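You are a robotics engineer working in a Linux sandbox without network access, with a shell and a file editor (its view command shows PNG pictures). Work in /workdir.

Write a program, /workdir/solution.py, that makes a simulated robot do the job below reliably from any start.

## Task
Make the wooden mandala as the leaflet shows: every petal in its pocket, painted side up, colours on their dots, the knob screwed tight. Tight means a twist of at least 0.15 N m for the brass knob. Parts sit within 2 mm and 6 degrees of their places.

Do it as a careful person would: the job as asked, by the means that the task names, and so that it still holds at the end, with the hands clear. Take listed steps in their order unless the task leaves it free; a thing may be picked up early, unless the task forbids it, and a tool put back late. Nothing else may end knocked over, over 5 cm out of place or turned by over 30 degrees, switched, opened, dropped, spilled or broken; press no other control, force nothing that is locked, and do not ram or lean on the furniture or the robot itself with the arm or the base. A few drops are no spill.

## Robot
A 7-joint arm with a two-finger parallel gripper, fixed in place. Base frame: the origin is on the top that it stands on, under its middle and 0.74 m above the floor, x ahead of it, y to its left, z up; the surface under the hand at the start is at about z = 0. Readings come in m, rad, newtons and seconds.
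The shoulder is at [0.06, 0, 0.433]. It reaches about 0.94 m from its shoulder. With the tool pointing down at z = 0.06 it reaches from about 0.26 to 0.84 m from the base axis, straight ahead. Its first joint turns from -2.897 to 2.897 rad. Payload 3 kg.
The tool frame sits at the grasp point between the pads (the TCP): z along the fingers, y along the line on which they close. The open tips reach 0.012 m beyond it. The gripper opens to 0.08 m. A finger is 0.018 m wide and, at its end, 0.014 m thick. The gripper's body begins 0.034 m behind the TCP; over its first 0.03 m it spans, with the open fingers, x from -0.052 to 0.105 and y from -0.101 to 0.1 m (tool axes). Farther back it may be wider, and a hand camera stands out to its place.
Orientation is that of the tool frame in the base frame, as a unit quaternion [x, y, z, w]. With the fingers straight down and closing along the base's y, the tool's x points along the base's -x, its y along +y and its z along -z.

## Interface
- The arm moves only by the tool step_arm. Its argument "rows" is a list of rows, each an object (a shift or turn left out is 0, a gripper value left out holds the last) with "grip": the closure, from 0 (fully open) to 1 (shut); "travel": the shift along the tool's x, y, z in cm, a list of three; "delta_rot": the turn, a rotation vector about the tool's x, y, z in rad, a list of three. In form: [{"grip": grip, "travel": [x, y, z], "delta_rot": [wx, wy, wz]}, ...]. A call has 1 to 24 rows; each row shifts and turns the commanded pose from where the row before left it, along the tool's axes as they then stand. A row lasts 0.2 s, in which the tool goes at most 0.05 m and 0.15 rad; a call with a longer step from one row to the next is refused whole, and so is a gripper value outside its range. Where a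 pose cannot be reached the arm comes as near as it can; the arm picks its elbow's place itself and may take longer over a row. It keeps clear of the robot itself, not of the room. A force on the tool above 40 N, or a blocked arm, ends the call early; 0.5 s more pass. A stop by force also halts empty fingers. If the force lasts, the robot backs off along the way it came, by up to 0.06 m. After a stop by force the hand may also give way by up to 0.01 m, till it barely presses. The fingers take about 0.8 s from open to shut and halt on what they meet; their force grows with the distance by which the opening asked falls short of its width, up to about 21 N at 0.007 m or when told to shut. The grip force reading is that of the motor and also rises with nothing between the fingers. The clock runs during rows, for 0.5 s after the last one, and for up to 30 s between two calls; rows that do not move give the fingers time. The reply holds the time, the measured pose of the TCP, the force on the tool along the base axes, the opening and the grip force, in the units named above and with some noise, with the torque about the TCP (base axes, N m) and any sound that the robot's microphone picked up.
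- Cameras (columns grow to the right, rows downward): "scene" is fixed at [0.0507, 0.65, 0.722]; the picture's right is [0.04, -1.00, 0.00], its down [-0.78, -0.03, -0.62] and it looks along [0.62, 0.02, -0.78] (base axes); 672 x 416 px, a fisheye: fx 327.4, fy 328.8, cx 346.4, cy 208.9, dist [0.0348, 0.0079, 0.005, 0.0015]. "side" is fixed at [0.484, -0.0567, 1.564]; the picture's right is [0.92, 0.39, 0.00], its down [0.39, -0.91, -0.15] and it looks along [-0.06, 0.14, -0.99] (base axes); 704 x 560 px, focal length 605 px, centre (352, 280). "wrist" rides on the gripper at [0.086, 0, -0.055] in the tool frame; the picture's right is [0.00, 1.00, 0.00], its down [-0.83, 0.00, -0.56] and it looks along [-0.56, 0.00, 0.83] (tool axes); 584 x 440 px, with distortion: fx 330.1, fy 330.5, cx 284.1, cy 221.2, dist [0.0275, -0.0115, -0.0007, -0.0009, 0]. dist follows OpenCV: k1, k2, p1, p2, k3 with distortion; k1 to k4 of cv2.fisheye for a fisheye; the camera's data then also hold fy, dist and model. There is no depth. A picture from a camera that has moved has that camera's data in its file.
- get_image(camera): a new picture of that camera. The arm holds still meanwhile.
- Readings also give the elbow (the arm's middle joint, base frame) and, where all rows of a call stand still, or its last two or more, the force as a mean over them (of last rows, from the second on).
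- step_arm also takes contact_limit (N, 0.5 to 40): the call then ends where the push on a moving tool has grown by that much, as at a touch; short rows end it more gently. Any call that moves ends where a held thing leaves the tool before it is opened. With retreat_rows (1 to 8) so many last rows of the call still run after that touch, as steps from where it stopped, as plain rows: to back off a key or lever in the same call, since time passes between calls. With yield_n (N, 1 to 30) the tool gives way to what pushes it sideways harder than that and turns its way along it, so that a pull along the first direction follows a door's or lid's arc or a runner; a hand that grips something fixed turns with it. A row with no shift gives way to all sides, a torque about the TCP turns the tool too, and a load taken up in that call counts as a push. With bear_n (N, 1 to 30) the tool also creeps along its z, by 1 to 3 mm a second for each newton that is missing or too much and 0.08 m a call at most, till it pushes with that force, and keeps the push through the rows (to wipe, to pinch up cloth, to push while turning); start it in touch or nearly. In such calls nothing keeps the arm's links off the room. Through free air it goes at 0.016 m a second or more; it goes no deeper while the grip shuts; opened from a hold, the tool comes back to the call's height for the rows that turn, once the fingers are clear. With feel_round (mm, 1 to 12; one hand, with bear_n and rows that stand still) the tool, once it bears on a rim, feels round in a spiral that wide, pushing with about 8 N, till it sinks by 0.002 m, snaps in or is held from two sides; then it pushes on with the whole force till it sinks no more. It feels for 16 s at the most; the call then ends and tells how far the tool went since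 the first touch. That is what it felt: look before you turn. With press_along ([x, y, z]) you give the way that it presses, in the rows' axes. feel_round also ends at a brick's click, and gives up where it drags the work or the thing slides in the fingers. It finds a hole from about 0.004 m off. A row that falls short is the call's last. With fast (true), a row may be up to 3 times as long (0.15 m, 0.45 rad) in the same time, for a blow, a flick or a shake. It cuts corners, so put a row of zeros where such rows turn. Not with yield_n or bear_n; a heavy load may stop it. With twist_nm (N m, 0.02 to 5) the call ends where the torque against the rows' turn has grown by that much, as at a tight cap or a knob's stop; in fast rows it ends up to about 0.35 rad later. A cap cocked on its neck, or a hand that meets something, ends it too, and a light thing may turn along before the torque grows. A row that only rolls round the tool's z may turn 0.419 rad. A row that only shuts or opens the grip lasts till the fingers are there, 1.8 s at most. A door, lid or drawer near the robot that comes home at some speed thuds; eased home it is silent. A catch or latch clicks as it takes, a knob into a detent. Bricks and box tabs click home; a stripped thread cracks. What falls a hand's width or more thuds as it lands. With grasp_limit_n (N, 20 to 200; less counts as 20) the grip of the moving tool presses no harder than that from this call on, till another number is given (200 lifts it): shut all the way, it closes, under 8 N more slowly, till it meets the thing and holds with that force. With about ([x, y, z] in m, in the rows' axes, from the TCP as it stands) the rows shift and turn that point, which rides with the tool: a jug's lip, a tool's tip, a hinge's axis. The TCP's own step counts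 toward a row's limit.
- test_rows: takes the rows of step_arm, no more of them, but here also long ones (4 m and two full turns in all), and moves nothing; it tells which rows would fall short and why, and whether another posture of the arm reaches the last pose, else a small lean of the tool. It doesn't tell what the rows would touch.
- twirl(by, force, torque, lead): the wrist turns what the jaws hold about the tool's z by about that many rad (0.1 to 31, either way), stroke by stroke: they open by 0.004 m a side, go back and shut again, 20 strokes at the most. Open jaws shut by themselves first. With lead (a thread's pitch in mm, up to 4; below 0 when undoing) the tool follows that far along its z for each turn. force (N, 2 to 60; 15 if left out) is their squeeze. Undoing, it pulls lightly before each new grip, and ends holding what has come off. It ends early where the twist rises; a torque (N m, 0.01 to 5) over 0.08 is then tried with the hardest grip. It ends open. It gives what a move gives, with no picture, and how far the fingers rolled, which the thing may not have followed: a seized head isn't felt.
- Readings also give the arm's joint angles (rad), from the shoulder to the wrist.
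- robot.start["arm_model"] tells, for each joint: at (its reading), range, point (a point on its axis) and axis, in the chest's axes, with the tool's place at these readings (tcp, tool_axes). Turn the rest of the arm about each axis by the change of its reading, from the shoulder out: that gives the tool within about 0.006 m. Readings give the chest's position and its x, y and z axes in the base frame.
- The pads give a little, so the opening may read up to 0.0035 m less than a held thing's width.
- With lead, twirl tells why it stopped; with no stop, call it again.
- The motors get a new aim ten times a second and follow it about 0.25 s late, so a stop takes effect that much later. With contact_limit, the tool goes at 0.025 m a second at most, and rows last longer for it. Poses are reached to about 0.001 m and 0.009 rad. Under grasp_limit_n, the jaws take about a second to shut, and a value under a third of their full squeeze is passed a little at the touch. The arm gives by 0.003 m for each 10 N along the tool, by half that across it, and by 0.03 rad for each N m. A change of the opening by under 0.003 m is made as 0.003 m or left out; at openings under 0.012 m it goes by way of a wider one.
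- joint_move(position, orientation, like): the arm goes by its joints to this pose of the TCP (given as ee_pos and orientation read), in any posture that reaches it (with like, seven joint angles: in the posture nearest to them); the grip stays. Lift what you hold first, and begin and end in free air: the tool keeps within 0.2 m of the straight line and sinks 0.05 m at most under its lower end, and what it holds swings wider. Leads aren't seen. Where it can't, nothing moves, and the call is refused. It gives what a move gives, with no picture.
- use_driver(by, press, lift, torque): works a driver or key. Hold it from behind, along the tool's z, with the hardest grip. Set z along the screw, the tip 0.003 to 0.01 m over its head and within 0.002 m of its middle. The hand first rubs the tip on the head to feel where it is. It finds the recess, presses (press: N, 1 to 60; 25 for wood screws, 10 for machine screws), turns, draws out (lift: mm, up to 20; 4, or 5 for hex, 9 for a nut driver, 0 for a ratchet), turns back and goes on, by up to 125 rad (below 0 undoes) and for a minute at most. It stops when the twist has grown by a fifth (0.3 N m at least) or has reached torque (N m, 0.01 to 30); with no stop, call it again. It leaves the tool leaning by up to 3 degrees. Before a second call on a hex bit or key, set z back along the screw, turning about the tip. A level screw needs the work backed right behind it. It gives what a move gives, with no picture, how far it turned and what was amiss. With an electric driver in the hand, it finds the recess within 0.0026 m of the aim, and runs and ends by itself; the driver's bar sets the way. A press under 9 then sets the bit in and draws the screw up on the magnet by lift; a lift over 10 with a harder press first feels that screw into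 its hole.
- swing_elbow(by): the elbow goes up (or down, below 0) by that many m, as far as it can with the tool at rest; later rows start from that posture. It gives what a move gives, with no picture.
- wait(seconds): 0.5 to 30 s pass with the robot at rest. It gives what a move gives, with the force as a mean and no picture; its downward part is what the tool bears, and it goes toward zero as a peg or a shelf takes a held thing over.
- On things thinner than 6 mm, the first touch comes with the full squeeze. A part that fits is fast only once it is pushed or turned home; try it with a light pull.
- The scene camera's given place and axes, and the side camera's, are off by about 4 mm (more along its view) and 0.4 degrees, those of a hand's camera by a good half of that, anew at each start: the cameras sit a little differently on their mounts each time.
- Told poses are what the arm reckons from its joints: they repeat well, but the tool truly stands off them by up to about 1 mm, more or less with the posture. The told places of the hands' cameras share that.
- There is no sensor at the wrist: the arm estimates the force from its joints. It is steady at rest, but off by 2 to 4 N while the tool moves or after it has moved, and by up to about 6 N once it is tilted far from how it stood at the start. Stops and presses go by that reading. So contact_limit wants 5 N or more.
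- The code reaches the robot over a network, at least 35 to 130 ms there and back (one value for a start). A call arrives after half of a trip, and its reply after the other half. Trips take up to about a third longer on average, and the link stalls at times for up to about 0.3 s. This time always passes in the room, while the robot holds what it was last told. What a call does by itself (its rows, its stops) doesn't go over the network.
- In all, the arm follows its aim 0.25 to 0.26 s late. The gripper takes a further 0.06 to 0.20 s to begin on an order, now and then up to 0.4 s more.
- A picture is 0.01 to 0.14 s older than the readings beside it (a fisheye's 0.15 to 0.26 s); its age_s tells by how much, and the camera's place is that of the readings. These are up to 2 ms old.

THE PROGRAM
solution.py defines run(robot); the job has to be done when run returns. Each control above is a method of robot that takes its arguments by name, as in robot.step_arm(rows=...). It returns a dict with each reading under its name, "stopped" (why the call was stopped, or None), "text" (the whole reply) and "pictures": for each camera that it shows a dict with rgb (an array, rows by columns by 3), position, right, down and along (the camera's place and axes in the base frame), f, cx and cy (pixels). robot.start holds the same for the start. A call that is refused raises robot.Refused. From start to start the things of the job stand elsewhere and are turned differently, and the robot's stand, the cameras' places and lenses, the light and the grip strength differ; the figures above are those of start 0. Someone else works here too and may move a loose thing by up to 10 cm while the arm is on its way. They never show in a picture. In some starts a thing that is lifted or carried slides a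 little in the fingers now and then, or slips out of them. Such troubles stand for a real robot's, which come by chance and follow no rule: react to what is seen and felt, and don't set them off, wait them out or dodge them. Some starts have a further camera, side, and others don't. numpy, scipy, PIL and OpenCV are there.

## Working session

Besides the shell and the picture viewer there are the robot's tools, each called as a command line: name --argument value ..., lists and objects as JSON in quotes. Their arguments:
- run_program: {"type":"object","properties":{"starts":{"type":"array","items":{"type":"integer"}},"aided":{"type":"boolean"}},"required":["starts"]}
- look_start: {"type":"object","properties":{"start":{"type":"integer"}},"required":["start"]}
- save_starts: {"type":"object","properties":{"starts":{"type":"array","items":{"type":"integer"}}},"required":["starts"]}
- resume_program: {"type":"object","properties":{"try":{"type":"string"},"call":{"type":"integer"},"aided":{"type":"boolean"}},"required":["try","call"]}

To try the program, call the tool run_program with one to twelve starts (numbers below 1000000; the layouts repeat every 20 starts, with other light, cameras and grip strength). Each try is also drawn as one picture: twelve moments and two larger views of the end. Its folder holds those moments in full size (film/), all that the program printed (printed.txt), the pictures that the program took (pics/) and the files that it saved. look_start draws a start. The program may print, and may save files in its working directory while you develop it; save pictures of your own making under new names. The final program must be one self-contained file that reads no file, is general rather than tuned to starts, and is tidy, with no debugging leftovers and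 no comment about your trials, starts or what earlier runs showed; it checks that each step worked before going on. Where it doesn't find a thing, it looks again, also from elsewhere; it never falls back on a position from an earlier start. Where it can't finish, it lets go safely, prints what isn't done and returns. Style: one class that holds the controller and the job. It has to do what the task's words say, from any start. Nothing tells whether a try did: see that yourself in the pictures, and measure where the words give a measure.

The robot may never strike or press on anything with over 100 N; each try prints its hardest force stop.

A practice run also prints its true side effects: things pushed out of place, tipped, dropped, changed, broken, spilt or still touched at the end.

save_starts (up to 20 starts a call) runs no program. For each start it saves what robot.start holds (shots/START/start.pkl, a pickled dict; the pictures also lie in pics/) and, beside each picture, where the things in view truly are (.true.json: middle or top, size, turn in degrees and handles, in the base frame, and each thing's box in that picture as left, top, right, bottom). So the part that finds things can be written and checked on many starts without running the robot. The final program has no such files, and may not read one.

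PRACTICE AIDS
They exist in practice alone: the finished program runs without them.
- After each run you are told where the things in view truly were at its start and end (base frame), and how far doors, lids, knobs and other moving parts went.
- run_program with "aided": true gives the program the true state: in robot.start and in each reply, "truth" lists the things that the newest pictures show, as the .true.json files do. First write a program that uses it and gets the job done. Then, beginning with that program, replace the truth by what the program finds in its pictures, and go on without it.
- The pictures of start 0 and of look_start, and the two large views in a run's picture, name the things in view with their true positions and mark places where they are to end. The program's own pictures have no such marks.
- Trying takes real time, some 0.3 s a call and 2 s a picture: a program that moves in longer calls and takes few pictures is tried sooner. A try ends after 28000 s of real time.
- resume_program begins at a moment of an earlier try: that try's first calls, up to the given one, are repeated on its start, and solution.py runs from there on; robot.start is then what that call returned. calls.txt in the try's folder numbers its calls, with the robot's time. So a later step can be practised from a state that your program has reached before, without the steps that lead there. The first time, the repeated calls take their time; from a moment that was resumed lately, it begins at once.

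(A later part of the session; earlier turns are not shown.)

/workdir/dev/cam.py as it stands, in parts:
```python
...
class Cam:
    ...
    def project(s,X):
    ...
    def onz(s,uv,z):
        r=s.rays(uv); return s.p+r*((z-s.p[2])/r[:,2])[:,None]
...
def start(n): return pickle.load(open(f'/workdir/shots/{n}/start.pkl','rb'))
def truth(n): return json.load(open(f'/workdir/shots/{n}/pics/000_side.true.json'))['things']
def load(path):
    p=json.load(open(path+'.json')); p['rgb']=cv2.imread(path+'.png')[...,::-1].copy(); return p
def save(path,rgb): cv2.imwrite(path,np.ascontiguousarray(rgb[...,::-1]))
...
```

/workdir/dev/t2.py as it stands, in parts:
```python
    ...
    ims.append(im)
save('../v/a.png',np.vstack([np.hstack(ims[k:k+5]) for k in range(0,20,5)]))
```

```bash
cd /workdir/dev; cat > kin.py <<'EOF'
import numpy as np
from scipy.spatial.transform import Rotation as Rot
LO=np.array([-2.86234,-1.72788,-2.86234,0.10472,-2.86234,-0.57596,-3.64774]); HI=np.array([2.86234,1.72788,2.86234,3.03687,2.86234,3.12414,2.07694])
S=np.array([0.06,0,0.433]); A=np.array([0.0825,0,0.316]); B=np.array([-0.0825,0,0.384]); C=np.array([-0.088,0,0.207])
def rz(a):
    a=np.asarray(a,float); c,s=np.cos(a),np.sin(a); M=np.zeros(a.shape+(3,3)); M[...,0,0]=c;M[...,0,1]=-s;M[...,1,0]=s;M[...,1,1]=c;M[...,2,2]=1; return M
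def ry(a):
    a=np.asarray(a,float); c,s=np.cos(a),np.sin(a); M=np.zeros(a.shape+(3,3)); M[...,0,0]=c;M[...,0,2]=s;M[...,2,0]=-s;M[...,2,2]=c;M[...,1,1]=1; return M
def frames(q):
    q=np.asarray(q,float); Rs=[]; R=np.eye(3)
    for i in range(7):
        R=R@(ry if i%2 else rz)(q[...,i]); Rs.append(R)
    E=S+Rs[2]@A; W=E+Rs[3]@B; T=W+Rs[5]@C
    S_=np.broadcast_to(S,E.shape)
    return Rs,[S_,S_,S_,E,W,W,T]
def wrap(a): return (a+np.pi)%(2*np.pi)-np.pi
def ik(p,R,n=120):
    q7=np.linspace(LO[6],HI[6],n); R6=R@rz(-q7); W=p-R6@C-S; d2=(W*W).sum(1)
    ca=A@B; sa=A[0]*B[2]-A[2]*B[0]
    k=(d2-A@A-B@B)/2/np.hypot(ca,sa)
    with np.errstate(invalid='ignore'):
        q4=np.arctan2(sa,ca)+np.arccos(k)
        w4=ry(-q4)@A+B; u=np.einsum('nji,nj->ni',R6,W)
        g=np.arccos(w4[:,2]/np.hypot(u[:,0],u[:,2])); h=np.arctan2(-u[:,0],u[:,2])
    out=[]
    for q6 in (h+g,h-g):
        q6=wrap(q6-1.3)+1.3
        R5=R6@ry(-q6); w5=np.einsum('nji,nj->ni',R5,W)
        q5=wrap(np.arctan2(w4[:,1],w4[:,0])-np.arctan2(w5[:,1],w5[:,0]))
        R3=R5@rz(-q5)@ry(-q4)
        q2=np.arccos(np.clip(R3[:,2,2],-1,1)); q1=np.arctan2(R3[:,1,2],R3[:,0,2]); q3=np.arctan2(R3[:,2,1],-R3[:,2,0])
        out+= [np.c_[q1,q2,q3,q4,q5,q6,q7],np.c_[wrap(q1+np.pi),-q2,wrap(q3+np.pi),q4,q5,q6,q7]]
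    q=np.vstack(out)
    return q[((q>LO+0.03)&(q<HI-0.03)).all(1)]
def down(yaw,pitch=0.0):
    return rz(yaw)@ry(pitch)@np.diag([-1.,1,-1])
EOF
python3 -c "
from kin import *
import time
p=np.array([0.5,0.1,0.1]);R=down(0.3,0.2)
t=time.time();q=ik(p,R);print(time.time()-t,len(q))
Rs,P=frames(q);print(abs(P[6]-p).max(),abs(Rs[6]-R).max()); print(np.round(q[::4],2))
"
cat kin.py > ../solution.py; cat >> ../solution.py <<'EOF'
import pickle
CAM=np.array([0.086,0,-0.055]); AL=np.array([-0.5628,0,0.8265])
def run(robot):
    log=[]; st={'q':np.array(robot.start['joint angles'])}
    T=robot.start['truth']
    def go(p,R,pic=True,tag=''):
        q=ik(p,R,400)
        if not len(q): print('no ik',tag); return
        Rs,P=frames(q)
        q=q[np.argmin(0.15*np.abs(q-st['q']).max(1)+0.3*np.abs(q[:,2])-4*P[3][:,2]+0.2*abs(q[:,4]))]
        try:
            r=robot.joint_move(position=list(map(float,p)),orientation=list(map(float,Rot.from_matrix(R).as_quat())),like=list(map(float,q)))
        except robot.Refused as e:
            print('refused',tag,e); return
        print(tag,r['clock'],np.round(q,2),np.round(np.array(r['joint angles'])-q,3),np.round((r['ee_pos']-p)*1000,1),r['stopped'])
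        st['q']=np.array(r['joint angles'])
        if pic:
            g=robot.get_image(camera='wrist')
            log.append((tag,r,g['pictures']['wrist']))
        return r
    def look(c,d,yaw,pitch,tag):
        R=down(yaw,pitch); return go(np.array(c)-R@AL*d-R@CAM,R,tag=tag)
    c=[0.41,0.04,0.02]
    for d,yaw,pitch in [(0.36,0.3,0.5),(0.3,0.0,0.6),(0.22,0.6,0.6),(0.22,1.2,0.3),(0.25,1.6,0.0),(0.25,0.5,0.0),(0.25,-0.5,0.0),(0.25,-1.2,0),(0.22,-1.6,0.3),(0.25,-2.2,0.1),(0.25,2.2,0.1),(0.18,0.8,0.5)]:
        look(c,d,yaw,pitch,'board')
    robot_pic=robot.get_image(camera='side')
    for dx,dy in [(0.06,0.04),(0.0,0.08),(-0.05,0.04),(0,0)]:
        look([c[0]+dx,c[1]+dy,0.02],0.15,0.8,0.45,'boardnear')
    look(c,0.19,0.9,-0.2,'stud')
    look(c,0.19,0.0,-0.2,'stud')
    go(np.array([0.45,0.1,0.3]),down(-0.8,0),tag='leaflet')
    go(np.array([0.35,0.15,0.35]),down(-0.8,-0.3),tag='leaflet')
    go(np.array([0.55,0.2,0.3]),down(-1.4,-0.3),tag='leaflet')
    for i in (0,6,7,9):
        look(T[i]['centre'],0.145,0.4,0.5,T[i]['name'])
        look(T[i]['centre'],0.17,1.2,0.0,T[i]['name'])
        look(T[i]['centre'],0.17,-0.4,0.0,T[i]['name'])
    go(np.array([0.45,0.1,0.3]),down(0,0),pic=False)
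    go(np.array([0.3,-0.25,0.3]),down(-0.8,0),tag='leaflet')
    go(np.array([0.25,-0.35,0.3]),down(0.6,-0.2),tag='leaflet')
    for i in (14,15):
        look(T[i]['centre'],0.145,-1.5,0.5,T[i]['name'])
        look(T[i]['centre'],0.17,-1.5,0.0,T[i]['name'])
        look(T[i]['centre'],0.17,-2.4,0.0,T[i]['name'])
    pickle.dump(log,open('log.pkl','wb'))
EOF
```

```text
0.0008580684661865234 61
7.216449660063518e-16 1.0547118733938987e-15
[[-1.16  1.56  1.29  2.25 -1.59  1.49  0.78]
 [ 1.34  0.95 -0.98  2.27  1.14  0.9  -0.81]
 [ 1.03  0.69 -0.69  2.32  0.8   0.64 -0.62]
 [ 0.75  0.58 -0.45  2.35  0.51  0.53 -0.42]
 [ 0.49  0.52 -0.22  2.36  0.23  0.48 -0.23]
 [ 0.22  0.51  0.01  2.37 -0.04  0.47 -0.04]
 [-0.05  0.53  0.23  2.36 -0.31  0.49  0.15]
 [-0.33  0.59  0.48  2.34 -0.59  0.55  0.35]
 [-0.63  0.72  0.75  2.3  -0.89  0.69  0.54]
 [-0.98  1.09  1.08  2.26 -1.29  1.05  0.73]
 [-1.8  -0.95  2.16  2.27  1.14  0.9  -0.81]
 [-2.11 -0.69  2.45  2.32  0.8   0.64 -0.62]
 [-2.39 -0.58  2.69  2.35  0.51  0.53 -0.42]
 [ 2.74 -0.61 -2.6   2.33 -0.66  0.58  0.39]
 [ 2.43 -0.78 -2.32  2.29 -0.97  0.75  0.59]
 [ 2.   -1.48 -1.88  2.25 -1.55  1.41  0.78]]
```

run_program --starts '[18]' --aided true

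```text
start 18: the program ran to its end; ended at 102 s after 82 calls; force stops 0; side effects: none; picture: runs/004_start18/film.png
truly, at the start (base frame, m): red petal middle [0.501, 0.235, 0.008], turned -72.0 degrees; orange petal middle [0.117, -0.204, 0.008], turned -42.0 degrees; yellow petal middle [0.586, 0.306, 0.008], turned -109.0 degrees; green petal middle [0.317, -0.143, 0.008], turned -124.0 degrees; blue petal middle [0.757, 0.164, 0.008], turned 60.0 degrees; purple petal middle [0.186, -0.015, 0.008], turned -56.0 degrees; pink petal middle [0.677, 0.203, 0.008], turned 79.0 degrees; dotted petal middle [0.363, 0.298, 0.01], turned 89.0 degrees; dotted petal middle [0.347, -0.252, 0.01], turned -155.0 degrees; dotted petal middle [0.59, 0.161, 0.01], turned -146.0 degrees; dotted petal middle [0.238, -0.248, 0.01], turned 167.0 degrees; dotted petal middle [0.641, 0.125, 0.01], turned -29.0 degrees; dotted petal middle [0.307, -0.358, 0.01], turned -60.0 degrees; dotted petal middle [0.55, 0.422, 0.01], turned -33.0 degrees; scalloped disc middle [0.216, -0.419, 0.006], turned -138.0 degrees; brass knob middle [0.25, -0.173, 0.009], turned 117.0 degrees
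truly, at the end (base frame, m): red petal middle [0.501, 0.235, 0.008], turned -72.0 degrees; orange petal middle [0.117, -0.204, 0.008], turned -42.0 degrees; yellow petal middle [0.586, 0.306, 0.008], turned -109.0 degrees; green petal middle [0.317, -0.143, 0.008], turned -124.0 degrees; blue petal middle [0.757, 0.164, 0.008], turned 60.0 degrees; purple petal middle [0.186, -0.015, 0.008], turned -56.0 degrees; pink petal middle [0.677, 0.203, 0.008], turned 79.0 degrees; dotted petal middle [0.363, 0.298, 0.01], turned 89.0 degrees; dotted petal middle [0.347, -0.252, 0.01], turned -155.0 degrees; dotted petal middle [0.59, 0.161, 0.01], turned -146.0 degrees; dotted petal middle [0.238, -0.248, 0.01], turned 167.0 degrees; dotted petal middle [0.641, 0.125, 0.01], turned -29.0 degrees; dotted petal middle [0.307, -0.358, 0.01], turned -60.0 degrees; dotted petal middle [0.55, 0.422, 0.01], turned -33.0 degrees; scalloped disc middle [0.216, -0.419, 0.006], turned -138.0 degrees; brass knob middle [0.25, -0.173, 0.009], turned 117.0 degrees
5 -0.    0.23 -0.72] [-0.011 -0.     0.008 -0.001 -0.007 -0.     0.005] [ 0.5 -0.1 -0.1] None
red petal 57.2 [ 0.51  0.56 -0.    2.35  0.01  0.23  0.9 ] [ 0.021  0.001 -0.014  0.001  0.022 -0.003 -0.013] [-0.3  0.  -0.5] None
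no ik pink petal
pink petal 60.6 [ 0.31  0.82  0.    1.78 -0.    0.54 -0.89] [-0.014  0.     0.013 -0.003 -0.023  0.007  0.015] [ 0.2 -0.5  0.3] None
pink petal 63.7 [ 0.33  0.82  0.    1.79 -0.    0.54  0.73] [ 0.017 -0.    -0.017  0.003  0.017 -0.004 -0.007] [-0.5  0.2 -0. ] None
dotted petal 65.5 [0.71 0.7  0.   2.09 0.2  0.84 0.14] [-0.013 -0.001  0.015  0.003 -0.019 -0.006  0.012] [-0.7  0.5 -0.2] None
dotted petal 67.5 [ 0.77  0.46 -0.    2.6   0.    0.08 -0.43] [-0.014 -0.     0.005 -0.    -0.039  0.002  0.029] [-0.1 -0.1  0.1] None
dotted petal 70.6 [ 0.8   0.47  0.    2.58 -0.    0.09  1.2 ] [ 0.009 -0.    -0.006 -0.001  0.002  0.003  0.004] [ 0.  -0.1 -0.2] None
dotted petal 73.4 [ 0.32  0.98 -0.    1.5  -0.04  1.16 -0.06] [-0.006 -0.002  0.008  0.003 -0.006 -0.002  0.005] [-0.2 -0.   0.1] None
dotted petal 75.5 [ 0.28  0.64 -0.    2.16  0.    0.34 -0.92] [-0.015  0.002  0.011  0.002 -0.018 -0.003  0.013] [-0.1 -0.2 -0.2] None
dotted petal 78.6 [ 0.31  0.64 -0.01  2.17  0.01  0.34  0.7 ] [ 0.006  0.    -0.005  0.002 -0.004 -0.003  0.005] [-0.3  0.5 -0. ] None
 80.9 [ 0.27 -0.21 -0.02  2.69 -0.01  0.66  0.25] [-0.049 -0.002  0.05   0.003  0.021 -0.002 -0.016] [-0.3 -0.7  0. ] None
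leaflet 83.4 [-0.8  -0.39 -0.01  2.86 -0.    0.67 -0.  ] [ 0.023 -0.    -0.026 -0.002 -0.009  0.001  0.005] [-0.1  0.  -0.1] None
leaflet 87.0 [-1.11 -0.21 -0.01  2.68  0.3   0.72 -1.95] [ 0.08  -0.001 -0.08   0.001 -0.025 -0.004  0.021] [0.2 0.  0. ] None
scalloped disc 90.8 [-1.26  0.75 -0.01  1.99  0.15  0.89  0.11] [ 0.031  0.001 -0.031 -0.003  0.031  0.003 -0.017] [ 0.   0.3 -0.2] None
scalloped disc 92.8 [-1.21  0.5   0.    2.53 -0.01  0.11  0.3 ] [ 0.02   0.    -0.012  0.002  0.029 -0.006 -0.024] [-0.   0.1 -0. ] None
scalloped disc 95.0 [-1.19  0.51 -0.    2.51  0.01  0.13  1.2 ] [-0.005  0.001  0.003 -0.001 -0.019  0.001  0.016] [-0.  -0.4 -0.1] None
brass knob 97.1 [-1.45  0.55  0.41  2.69  0.01  0.4   0.44] [ 0.027 -0.007 -0.015  0.002  0.032 -0.    -0.019] [0.1 0.5 0.5] None
brass knob 99.0 [-1.05  0.45  0.48  3.01  0.66 -0.34  0.25] [ 0.032 -0.013 -0.048  0.009 -0.08   0.011  0.066] [ 0.2 -0.5  0.2] None
brass knob 101.4 [-0.93  0.42  0.34  3.01  0.48 -0.29  1.32] [-0.008  0.001  0.022 -0.005  0.052  0.004 -0.039] [-0.1  0.2  0.5] None
```

```bash
cd /workdir/dev; head -24 ../runs/004_start18/printed.txt; cat > t4.py <<'EOF'
from cam import *
log=pickle.load(open('../runs/004_start18/log.pkl','rb'))
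ims=[]
for i,(t,r,p) in enumerate(log):
    im=cv2.resize(p['rgb'],None,fx=0.45,fy=0.45,interpolation=cv2.INTER_AREA); cv2.putText(im,f'{i}',(3,18),0,0.6,(255,255,0),2); ims.append(im)
while len(ims)%7: ims.append(ims[0]*0)
save('../v/a.png',np.vstack([np.hstack(ims[k:k+7]) for k in range(0,len(ims),7)]))
EOF
python3 t4.py
```

```text
board 1.6 [ 0.04 -0.02  0.12  2.46 -0.07  1.2  -0.1 ] [ 0.259 -0.003 -0.263  0.003 -0.001 -0.004 -0.001] [-0.1 -0.7  0. ] None
board 3.0 [0.06 0.24 0.03 2.32 0.04 1.19 0.05] [ 0.    -0.     0.002  0.     0.    -0.003  0.002] [ 0.   0.3 -0.1] None
board 4.4 [ 0.23  0.41  0.01  2.34 -0.25  0.97 -0.16] [-0.006 -0.002  0.008  0.001 -0.008  0.002  0.007] [-0.2  0.2  0.5] None
board 6.1 [ 0.15  0.19 -0.01  2.71 -0.61  0.46 -0.48] [ 0.017 -0.002 -0.015  0.002  0.003 -0.001 -0.006] [-0.2 -0.1  0.4] None
board 8.6 [-0.05  0.09  0.01  2.86 -0.    0.19 -1.64] [-0.06  -0.001  0.055 -0.001 -0.012  0.006  0.011] [ 0.1 -0.   0.4] None
board 11.9 [-1.44  0.03  1.41  3.01 -0.22  0.13 -0.3 ] [ 0.061 -0.005 -0.053  0.002  0.019 -0.005 -0.007] [-0.2 -0.2 -0.3] None
board 15.5 [ 0.24  0.01 -0.03  2.99  0.    0.14  0.71] [-0.335  0.003  0.322  0.001 -0.029 -0.008  0.016] [ 0.1 -0.6 -0.3] None
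board 17.5 [ 0.25  0.07  0.02  2.89 -0.01  0.18  1.47] [-0.028 -0.001  0.023 -0.001 -0.023  0.001  0.022] [0.2 0.2 0.2] None
board 19.9 [0.09 0.18 0.05 2.75 1.09 0.32 0.69] [-0.014  0.002  0.013  0.     0.002 -0.002 -0.006] [ 0.  -0.4 -0.4] None
board 22.7 [ 0.26  0.13 -0.01  2.8   0.44  0.15  2.02] [ 0.071  0.002 -0.062 -0.004  0.044  0.008 -0.037] [-0.2  0.1 -0.2] None
board 29.0 [-0.03  0.11 -0.01  2.81 -0.46  0.17 -1.78] [-0.094  0.     0.085 -0.004 -0.046  0.003  0.032] [-0.  -0.   0.2] None
board 32.0 [ 0.24  0.44 -0.    2.44 -0.39  0.73 -0.2 ] [-0.006  0.001  0.004 -0.001 -0.003  0.003  0.003] [-0.3 -0.6 -0.1] None
boardnear 33.5 [ 0.3   0.61 -0.01  2.22 -0.31  0.74 -0.23] [-0.004  0.001  0.005  0.    -0.004 -0.     0.008] [-0.3  0.2 -0. ] None
boardnear 34.7 [ 0.41  0.55 -0.01  2.36 -0.27  0.67 -0.15] [ 0.008 -0.    -0.006  0.003  0.001 -0.008  0.006] [-0.6  0.1 -0.5] None
boardnear 36.0 [ 0.36  0.47 -0.01  2.55 -0.36  0.56 -0.1 ] [ 0.002 -0.    -0.003  0.003 -0.003 -0.007  0.006] [-0.3 -0.5 -0.6] None
boardnear 37.2 [ 0.24  0.51 -0.02  2.45 -0.41  0.61 -0.19] [-0.003  0.001  0.003  0.    -0.001 -0.001  0.003] [-0.2 -0.  -0. ] None
stud 39.5 [-0.57  0.39  0.45  2.93 -0.02 -0.25 -1.04] [ 0.028 -0.005 -0.062 -0.003 -0.125  0.002  0.094] [-0.1  0.   0.1] None
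stud 41.9 [ 0.17  0.39 -0.    2.99  0.08 -0.44  0.1 ] [ 0.     0.001 -0.002  0.    -0.006  0.001  0.006] [-0.5 -0.1 -0.4] None
leaflet 44.4 [ 0.22 -0.21  0.03  2.69  0.01  0.66  1.04] [-0.004  0.001  0.005 -0.001  0.006  0.001 -0.004] [-0.1  0.  -0.2] None
leaflet 46.1 [ 0.57 -0.62  0.02  2.9  -0.38  0.84  1.65] [-0.036 -0.005  0.034  0.006  0.027 -0.012 -0.026] [ 0.1 -0.4 -0.2] None
leaflet 48.4 [ 0.95  0.19 -0.5   2.21 -0.26  0.86  2.03] [-0.049 -0.005  0.048 -0.    -0.009 -0.     0.005] [ 0.4 -0.2  0. ] None
red petal 52.1 [0.46 0.86 0.02 1.76 0.02 1.02 0.05] [-0.    -0.003  0.003  0.004 -0.003 -0.007  0.002] [-0.2  0.3 -0.2] None
red petal 54.1 [ 0.47  0.56  0.    2.35 -0.    0.23 -0.72] [-0.011 -0.     0.008 -0.001 -0.007 -0.     0.005] [ 0.5 -0.1 -0.1] None
red petal 57.2 [ 0.51  0.56 -0.    2.35  0.01  0.23  0.9 ] [ 0.021  0.001 -0.014  0.001  0.022 -0.003 -0.013] [-0.3  0.  -0.5] None
```

View /workdir/v/a.png

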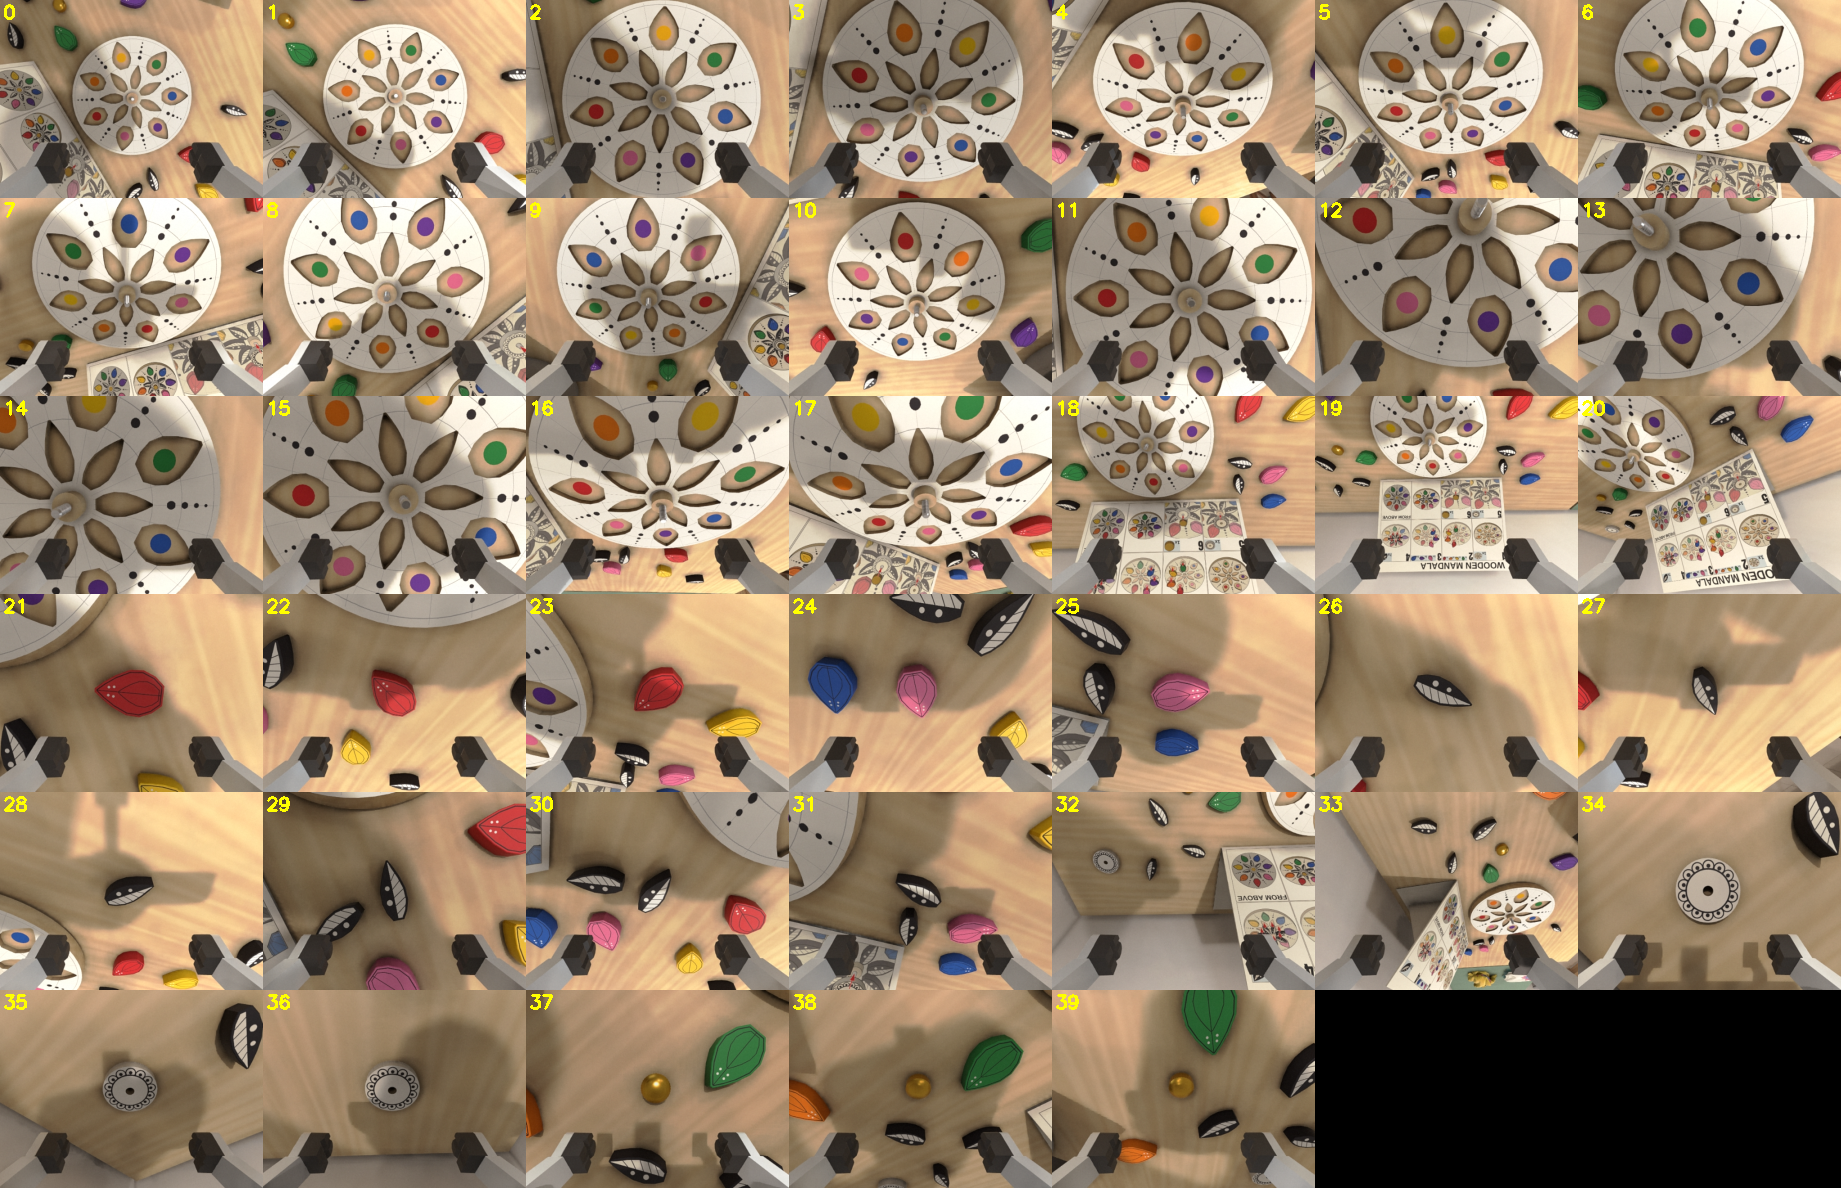

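```bash
cd /workdir/dev; cat > t5.py <<'EOF'
from cam import *
log=pickle.load(open('../runs/004_start18/log.pkl','rb'))
ims=[]
for i in (21,22,26,27,28,34,35,37,38,39,16,13):
    im=log[i][2]['rgb']
    c=(287,218) if i not in(16,13) else ((298,235) if i==16 else (155,85))
    im=cv2.resize(im[c[1]-85:c[1]+85,c[0]-85:c[0]+85],None,fx=2.6,fy=2.6,interpolation=cv2.INTER_CUBIC); ims.append(im)
save('../v/a.png',np.vstack([np.hstack(ims[k:k+4]) for k in range(0,len(ims),4)]))
EOF
python3 t5.py
```

```text
(no output)
```

View /workdir/v/a.png

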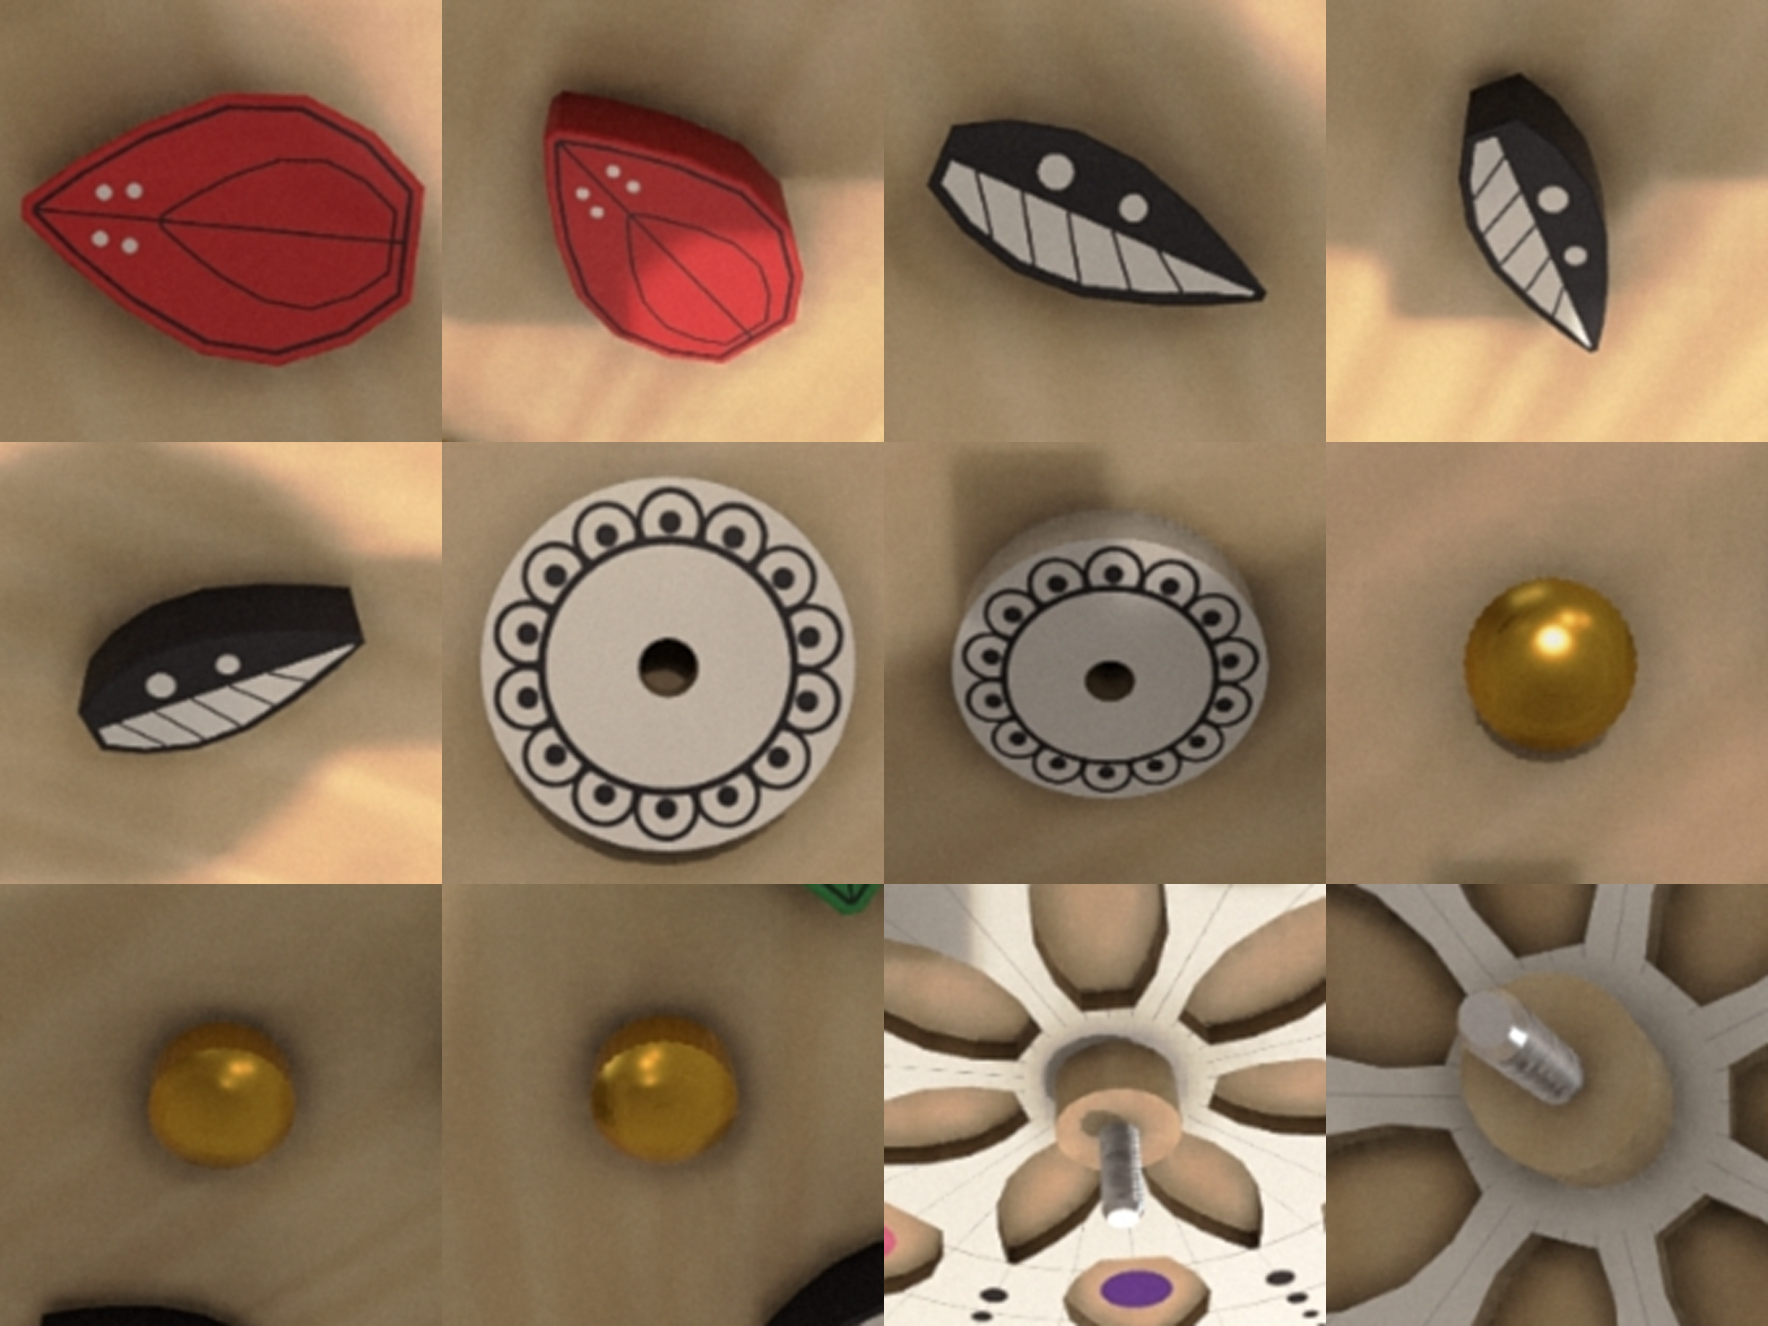

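```bash
cd /workdir/dev; cat > t6.py <<'EOF'
from cam import *
from scipy.optimize import least_squares
from scipy.spatial.transform import Rotation as Rot
log=pickle.load(open('../runs/004_start18/log.pkl','rb'))
def blobs(rgb):
    g=cv2.GaussianBlur(rgb.astype(np.float32).mean(2),(0,0),0.6)
    bg=cv2.morphologyEx(g,cv2.MORPH_CLOSE,cv2.getStructuringElement(cv2.MORPH_ELLIPSE,(31,31)))
    r=g/bg
    n,lab,st,ce=cv2.connectedComponentsWithStats((r<0.6).astype(np.uint8))
    out=[]
    for i in range(1,n):
        x,y,w,h,a=st[i]
        if a<4 or a>500 or a<0.6*w*h or x<4 or y<4 or x+w>580 or y+h>436: continue
        sl=np.s_[y-3:y+h+3,x-3:x+w+3]; m=cv2.dilate((lab[sl]==i).astype(np.uint8),np.ones((3,3)),iterations=2)
        ring=g[sl][m==0]
        if ring.std()>0.08*ring.mean(): continue
        W=np.clip((np.median(ring)*0.9-g[sl]),0,None)*m
        yy,xx=np.mgrid[sl]
        out.append(((W*xx).sum()/W.sum(),(W*yy).sum()/W.sum(),a))
    return np.array(out)
cs=[Cam(l[2]) for l in log[:18]]; B=[blobs(c.rgb) for c in cs]
P=cs[1].onz(B[1][:,:2],0.02); P=P[np.hypot(P[:,0]-0.41,P[:,1]-0.04)<0.14]
def f(x): 
    r=np.hypot(P[:,0]-x[0],P[:,1]-x[1]); a=np.arctan2(P[:,1]-x[1],P[:,0]-x[0]); return r*np.sin(7*(a-x[2]))/7
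best=min((least_squares(f,[0.41,0.04,a],loss='soft_l1',f_scale=1e-3) for a in (0.1,0.3,0.5,0.7)),key=lambda s:s.cost); x=best.x
a=np.arctan2(P[:,1]-x[1],P[:,0]-x[0])
if np.cos(7*(a-x[2])).mean()<0: x[2]+=np.pi/7
r=np.sort(np.hypot(P[:,0]-x[0],P[:,1]-x[1])); print(x,np.round(r,4))
rad=[np.median(r[k*len(r)//4:(k+1)*len(r)//4]) for k in range(4)]
def model(v):
    a=v[2]+np.arange(7)[:,None]*2*np.pi/7; r=v[4:8][None]
    return np.stack([v[0]+r*np.cos(a),v[1]+r*np.sin(a),v[3]+0*r*a],-1).reshape(-1,3)
def cam(i,v):
    c=Cam(log[i][2]); c.p=c.p+c.R@v[8:11]; c.R=c.R@Rot.from_rotvec(v[11:14]).as_matrix()
    c.K[0,0]*=1+v[14]; c.K[1,1]*=1+v[14]; c.K[0,2]+=v[15]*100; c.K[1,2]+=v[16]*100; c.dist[0]+=v[17]
    if len(v)>18: c.p=c.p+v[18+6*i:21+6*i]; c.R=c.R@Rot.from_rotvec(v[21+6*i:24+6*i]).as_matrix()
    return c
v=np.r_[x,0.02,rad,np.zeros(10)]
for it,(tol,intr,per) in enumerate([(9,0,0),(6,0,0),(3,0,0),(3,1,0),(3,0,1),(3,1,1)]):
    if per and len(v)==18: v=np.r_[v,np.zeros(6*18)]
    obs=[]
    for i in range(18):
        uv=cam(i,v).project(model(v)); D=np.linalg.norm(uv[:,None]-B[i][None,:,:2],axis=2); j=D.argmin(1); ok=D.min(1)<tol
        obs.append((np.where(ok)[0],B[i][j[ok],:2]))
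    def res(v,pr=True):
        M=model(v); e=[(cam(i,v).project(M[k])-u).ravel() for i,(k,u) in enumerate(obs)]
        if pr: e+=[v[14:18]*(1 if intr else 1e4),v[18:]*0.1/0.0005]
        return np.concatenate(e)
    v=least_squares(res,v,loss='soft_l1',f_scale=0.3,x_scale=1e-3).x
    e=res(v,False); print(len(e)//2,'rms',e.std().round(3),'board',np.round(v[:8],5),'he mm',np.round(v[8:11]*1e3,2),np.round(np.degrees(v[11:14]),3),'intr',np.round(v[14:18],4))
    if it==4: pickle.dump(v,open('ba18.pkl','wb'))
print(np.round(v[18:].reshape(-1,6)*1e3,2))
EOF
python3 t6.py
```

```text
[0.40297832 0.04865843 0.56254319] [0.0964 0.0964 0.0965 0.0965 0.0967 0.0967 0.0968 0.097  0.097  0.1096
 0.1097 0.1097 0.1099 0.1099 0.11   0.11   0.121  0.121  0.1211 0.1213
 0.1213 0.1214 0.1214 0.1302 0.1303 0.1305 0.1305 0.1307 0.1307]
295 rms 0.952 board [0.40492 0.04888 0.56566 0.02263 0.09403 0.10697 0.11804 0.127  ] he mm [-1.73  1.37  5.45] [-0.037  0.367 -0.15 ] intr [ 0. -0. -0.  0.]
288 rms 0.511 board [0.40492 0.04888 0.5657  0.02265 0.09403 0.10696 0.11804 0.12701] he mm [-1.74  1.41  5.43] [-0.027  0.368 -0.152] intr [ 0. -0. -0.  0.]
286 rms 0.402 board [0.40492 0.04888 0.56563 0.02266 0.09403 0.10696 0.11804 0.12702] he mm [-1.74  1.43  5.42] [-0.022  0.368 -0.149] intr [ 0. -0. -0.  0.]
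286 rms 0.389 board [0.40493 0.04887 0.56514 0.02264 0.0941  0.10702 0.11809 0.12705] he mm [-1.85  1.41  4.92] [ 0.015  0.291 -0.118] intr [ 0.0008 -0.007  -0.0026  0.0045]
286 rms 0.066 board [0.40494 0.049   0.5615  0.02292 0.09405 0.10698 0.11805 0.12703] he mm [-1.26  1.57  5.16] [-0.01   0.249  0.066] intr [ 0. -0. -0.  0.]
286 rms 0.054 board [0.40494 0.04898 0.56254 0.02276 0.094   0.10693 0.118   0.12698] he mm [-1.52  1.4   5.36] [0.013 0.245 0.018] intr [ 0.0004 -0.0045 -0.0032 -0.0003]
[[ 0.   -0.    0.    0.    0.    0.  ]
 [ 0.15  0.31  0.25 -0.09  0.41 -0.2 ]
 [-0.06  0.09  0.25 -0.34  0.09 -0.21]
 [-0.18 -0.06  0.12 -0.3  -0.09 -0.09]
 [-0.11  0.25  0.11 -0.92  0.01  0.05]
 [-0.25 -0.39 -0.44  1.07 -0.28  0.25]
 [ 0.    0.    0.    0.    0.   -0.  ]
 [ 0.13 -0.26 -0.18  0.4   0.06  0.02]
 [-0.07 -0.03  0.07  0.82  0.45  0.05]
 [ 0.03  0.19 -0.18  0.46 -0.25 -0.48]
 [-0.04  0.09 -0.08 -0.33 -0.26  0.05]
 [-0.03  0.08  0.08 -0.22 -0.14  0.12]
 [ 0.    0.    0.   -0.   -0.   -0.  ]
 [ 0.2   0.05  0.13  0.1   0.07 -0.46]
 [ 0.   -0.    0.    0.   -0.   -0.  ]
 [-0.    0.   -0.   -0.   -0.   -0.  ]
 [-0.01 -0.1  -0.09 -0.18  0.11  0.3 ]
 [ 0.24 -0.21 -0.06 -0.29 -0.15  0.6 ]]/workdir/dev/t6.py:19: RuntimeWarning: invalid value encountered in scalar divide
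  out.append(((W*xx).sum()/W.sum(),(W*yy).sum()/W.sum(),a))
```

```bash
cd /workdir/dev; sed -i 's/        yy,xx=np.mgrid\[sl\]/        if W.sum()<=0: continue\n        yy,xx=np.mgrid[sl]/; s/if it==4: pickle/if it==5: pickle/' t6.py; python3 t6.py | sed -n '5,12p'; cat > m18.py <<'EOF'
from cam import *
from scipy.spatial.transform import Rotation as Rot
log=pickle.load(open('../runs/004_start18/log.pkl','rb')); v=pickle.load(open('ba18.pkl','rb'))
def cam(i):
    c=Cam(log[i][2]); c.p=c.p+c.R@v[8:11]; c.R=c.R@Rot.from_rotvec(v[11:14]).as_matrix()
    c.K[0,0]*=1+v[14]; c.K[1,1]*=1+v[14]; c.K[0,2]+=v[15]*100; c.K[1,2]+=v[16]*100; c.dist[0]+=v[17]
    if i<18: c.p=c.p+v[18+6*i:21+6*i]; c.R=c.R@Rot.from_rotvec(v[21+6*i:24+6*i]).as_matrix()
    return c
def patch(c,o,yaw,x0,x1,y0,y1,z,res):
    X,Y=np.meshgrid(np.arange(x0,x1,res),np.arange(y1,y0,-res))
    P=np.stack([o[0]+np.cos(yaw)*X-np.sin(yaw)*Y,o[1]+np.sin(yaw)*X+np.cos(yaw)*Y,z+0*X],-1)
    uv=c.project(P).astype(np.float32)
    im=cv2.remap(c.rgb,uv[...,0],uv[...,1],cv2.INTER_CUBIC).astype(np.float32)
    im[(uv[...,0]<1)|(uv[...,0]>582)|(uv[...,1]<1)|(uv[...,1]>438)|((uv[...,1]>305)&(abs(uv[...,0]-284)>110))]=np.nan
    return im
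def grid(im,x0,y1,res,step=0.005):
    im=np.nan_to_num(im).clip(0,255).astype(np.uint8).copy(); h,w=im.shape[:2]
    for k in range(-100,100):
        u=int(round((k*step-x0)/res)); 
        if 0<=u<w:
            im[::6,u]=(0,255,255)
            if k%2==0: cv2.putText(im,str(int(round(k*step*1000))),(u+2,12),0,0.4,(0,255,255),1)
        u=int(round((y1-k*step)/res))
        if 0<=u<h:
            im[u,::6]=(0,255,255)
            if k%2==0: cv2.putText(im,str(int(round(k*step*1000))),(2,u-2),0,0.4,(0,255,255),1)
    return im
EOF
cat > t7.py <<'EOF'
from m18 import *
import warnings; warnings.simplefilter('ignore')
out=[]
for off in (np.pi/7,0):
    ps=[patch(cam(i),v[:2],v[2]+off+k*2*np.pi/7,0,0.15,-0.028,0.028,v[3],1e-4) for i in (2,3,11,12,13,14,15) for k in range(7)]
    m=np.nanmedian(np.array(ps,np.float16),0).astype(np.float32); np.save(f'pocket{int(off>0)}.npy',m)
    out.append(grid(m*1.4,0,0.028,1e-4))
save('../v/a.png',np.vstack(out))
EOF
python3 t7.py
```

```text
363 rms 0.495 board [0.40492 0.0489  0.56521 0.02262 0.09404 0.10698 0.11805 0.12702] he mm [-1.97  1.42  5.44] [-0.024  0.418 -0.113] intr [ 0. -0. -0.  0.]
361 rms 0.408 board [0.40493 0.0489  0.56518 0.02263 0.09404 0.10698 0.11805 0.12703] he mm [-1.97  1.43  5.43] [-0.021  0.418 -0.112] intr [ 0. -0. -0.  0.]
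361 rms 0.385 board [0.40494 0.04889 0.56416 0.02257 0.09402 0.10696 0.11804 0.12703] he mm [-2.13  1.43  5.44] [-0.01   0.272 -0.052] intr [ 0.0004 -0.0122 -0.0006 -0.0004]
361 rms 0.065 board [0.40492 0.04899 0.56158 0.02285 0.09405 0.10699 0.11806 0.12705] he mm [-1.28  1.53  5.19] [-0.01   0.252  0.066] intr [ 0. -0. -0.  0.]
361 rms 0.055 board [0.40493 0.04897 0.56272 0.0227  0.09401 0.10694 0.11801 0.127  ] he mm [-1.55  1.37  5.38] [0.007 0.251 0.011] intr [ 0.0005 -0.0047 -0.0029 -0.0004]
[[-0.35  0.74  0.14 -0.13  0.54  0.25]
 [ 0.16  0.3   0.24 -0.06  0.37 -0.27]
 [-0.05  0.11  0.23 -0.28  0.03 -0.28]
```

View /workdir/v/a.png

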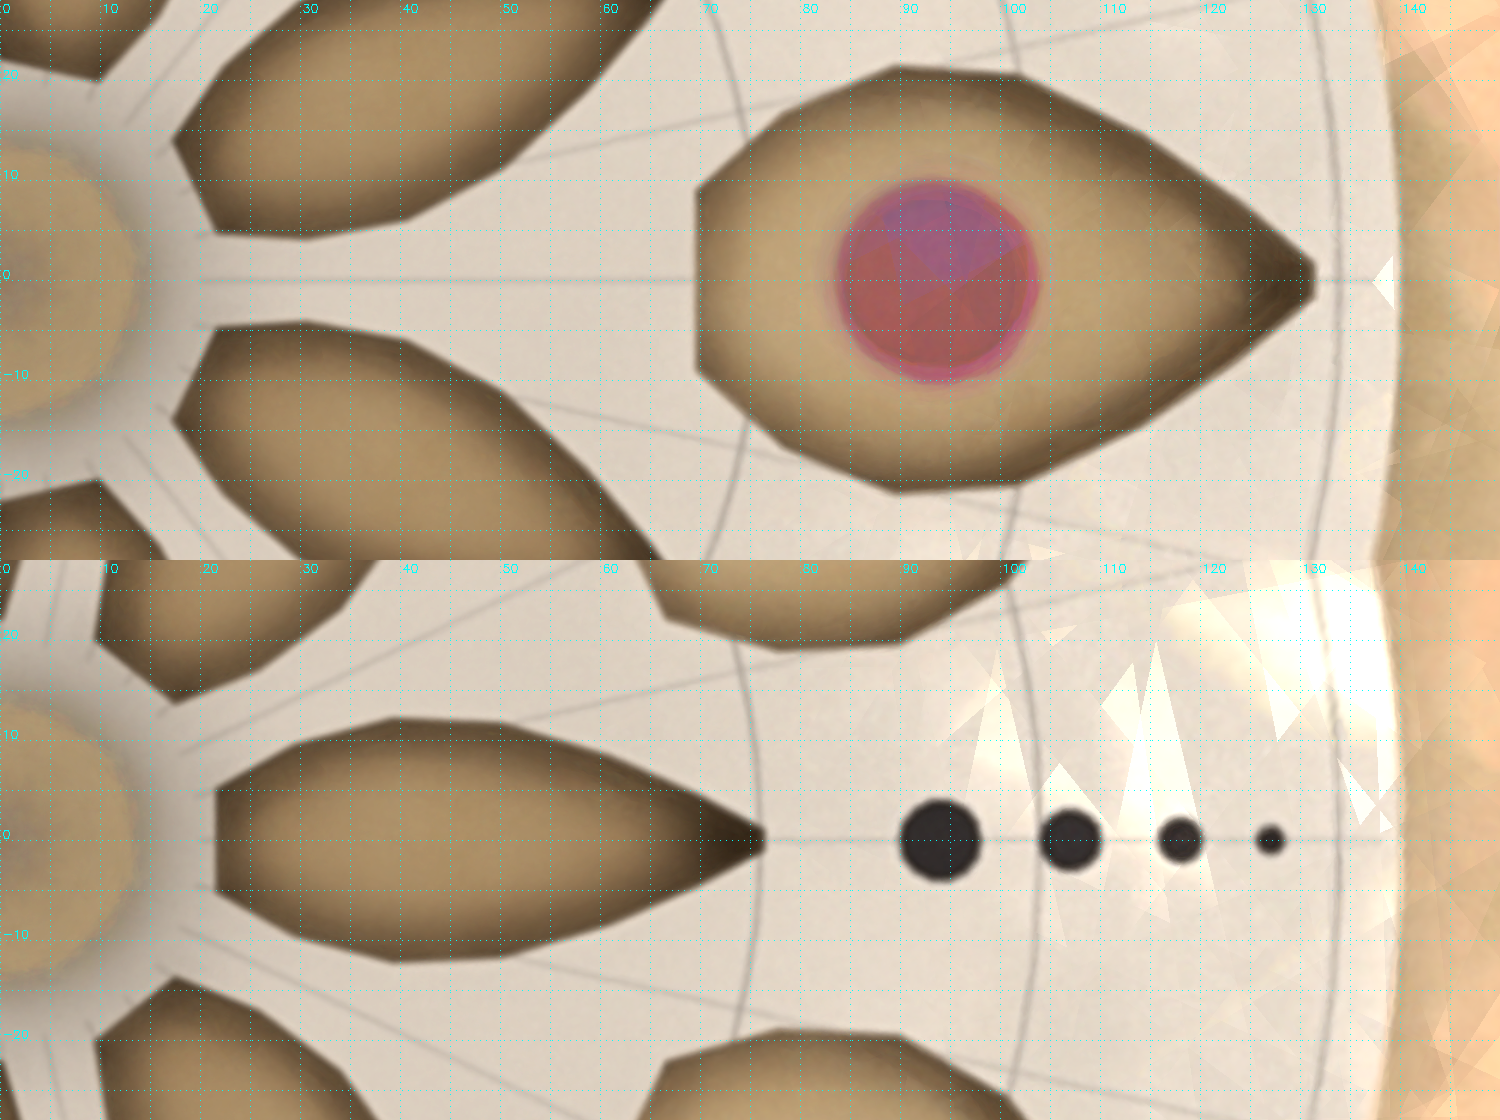

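```bash
cd /workdir/dev; cat > t8.py <<'EOF'
from m18 import *
from scipy.optimize import minimize
T=truth(18)
def ncc(a,b):
    a=a-a.mean(); b=b-b.mean(); return (a*b).sum()/np.sqrt((a*a).sum()*(b*b).sum())
def hp(p): 
    g=np.log(np.nan_to_num(p,nan=50).mean(2).clip(1,None)+10); return cv2.GaussianBlur(g,(0,0),1)-cv2.GaussianBlur(g,(0,0),6)
for ti,views,hx,hy in [(0,(21,22,23),0.018,0.009),(7,(26,27,28),0.016,0.006),(9,(29,30,31),0.016,0.006),(14,(34,35,36),0.018,0.018)]:
    t=T[ti]; zs=np.arange(-0.003,0.003,0.0001)+t['size'][2]
    sc=[]
    for z in zs:
        p=[hp(patch(cam(i),t['centre'],np.radians(t['yaw']),-hx,hx,-hy,hy,z,2e-4)) for i in views]
        sc.append([ncc(p[0],p[1]),ncc(p[0],p[2]),ncc(p[1],p[2])])
    sc=np.array(sc); print(t['name'],zs[sc.argmax(0)],sc.max(0))
out=[]
for ti,i,z in [(0,21,0.016),(7,26,0.019),(9,29,0.019),(14,34,0.012)]:
    t=T[ti]; p=patch(cam(i),t['centre'],np.radians(t['yaw']),-0.035,0.035,-0.03,0.03,z,0.8e-4)
    out.append(grid(p*1.5,-0.035,0.03,0.8e-4))
save('../v/a.png',np.vstack([np.hstack(out[:2]),np.hstack(out[2:])]))
EOF
python3 t8.py
```

```text
red petal [0.0155 0.015  0.0151] [0.8885243  0.91532797 0.7454703 ]
dotted petal [0.0185 0.0186 0.0186] [0.98016244 0.96750146 0.9764756 ]
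dotted petal [0.018  0.0186 0.0182] [0.9373198 0.9558318 0.9486673]
scalloped disc [0.0118 0.0113 0.0113] [0.92227525 0.86072904 0.9705292 ]
```

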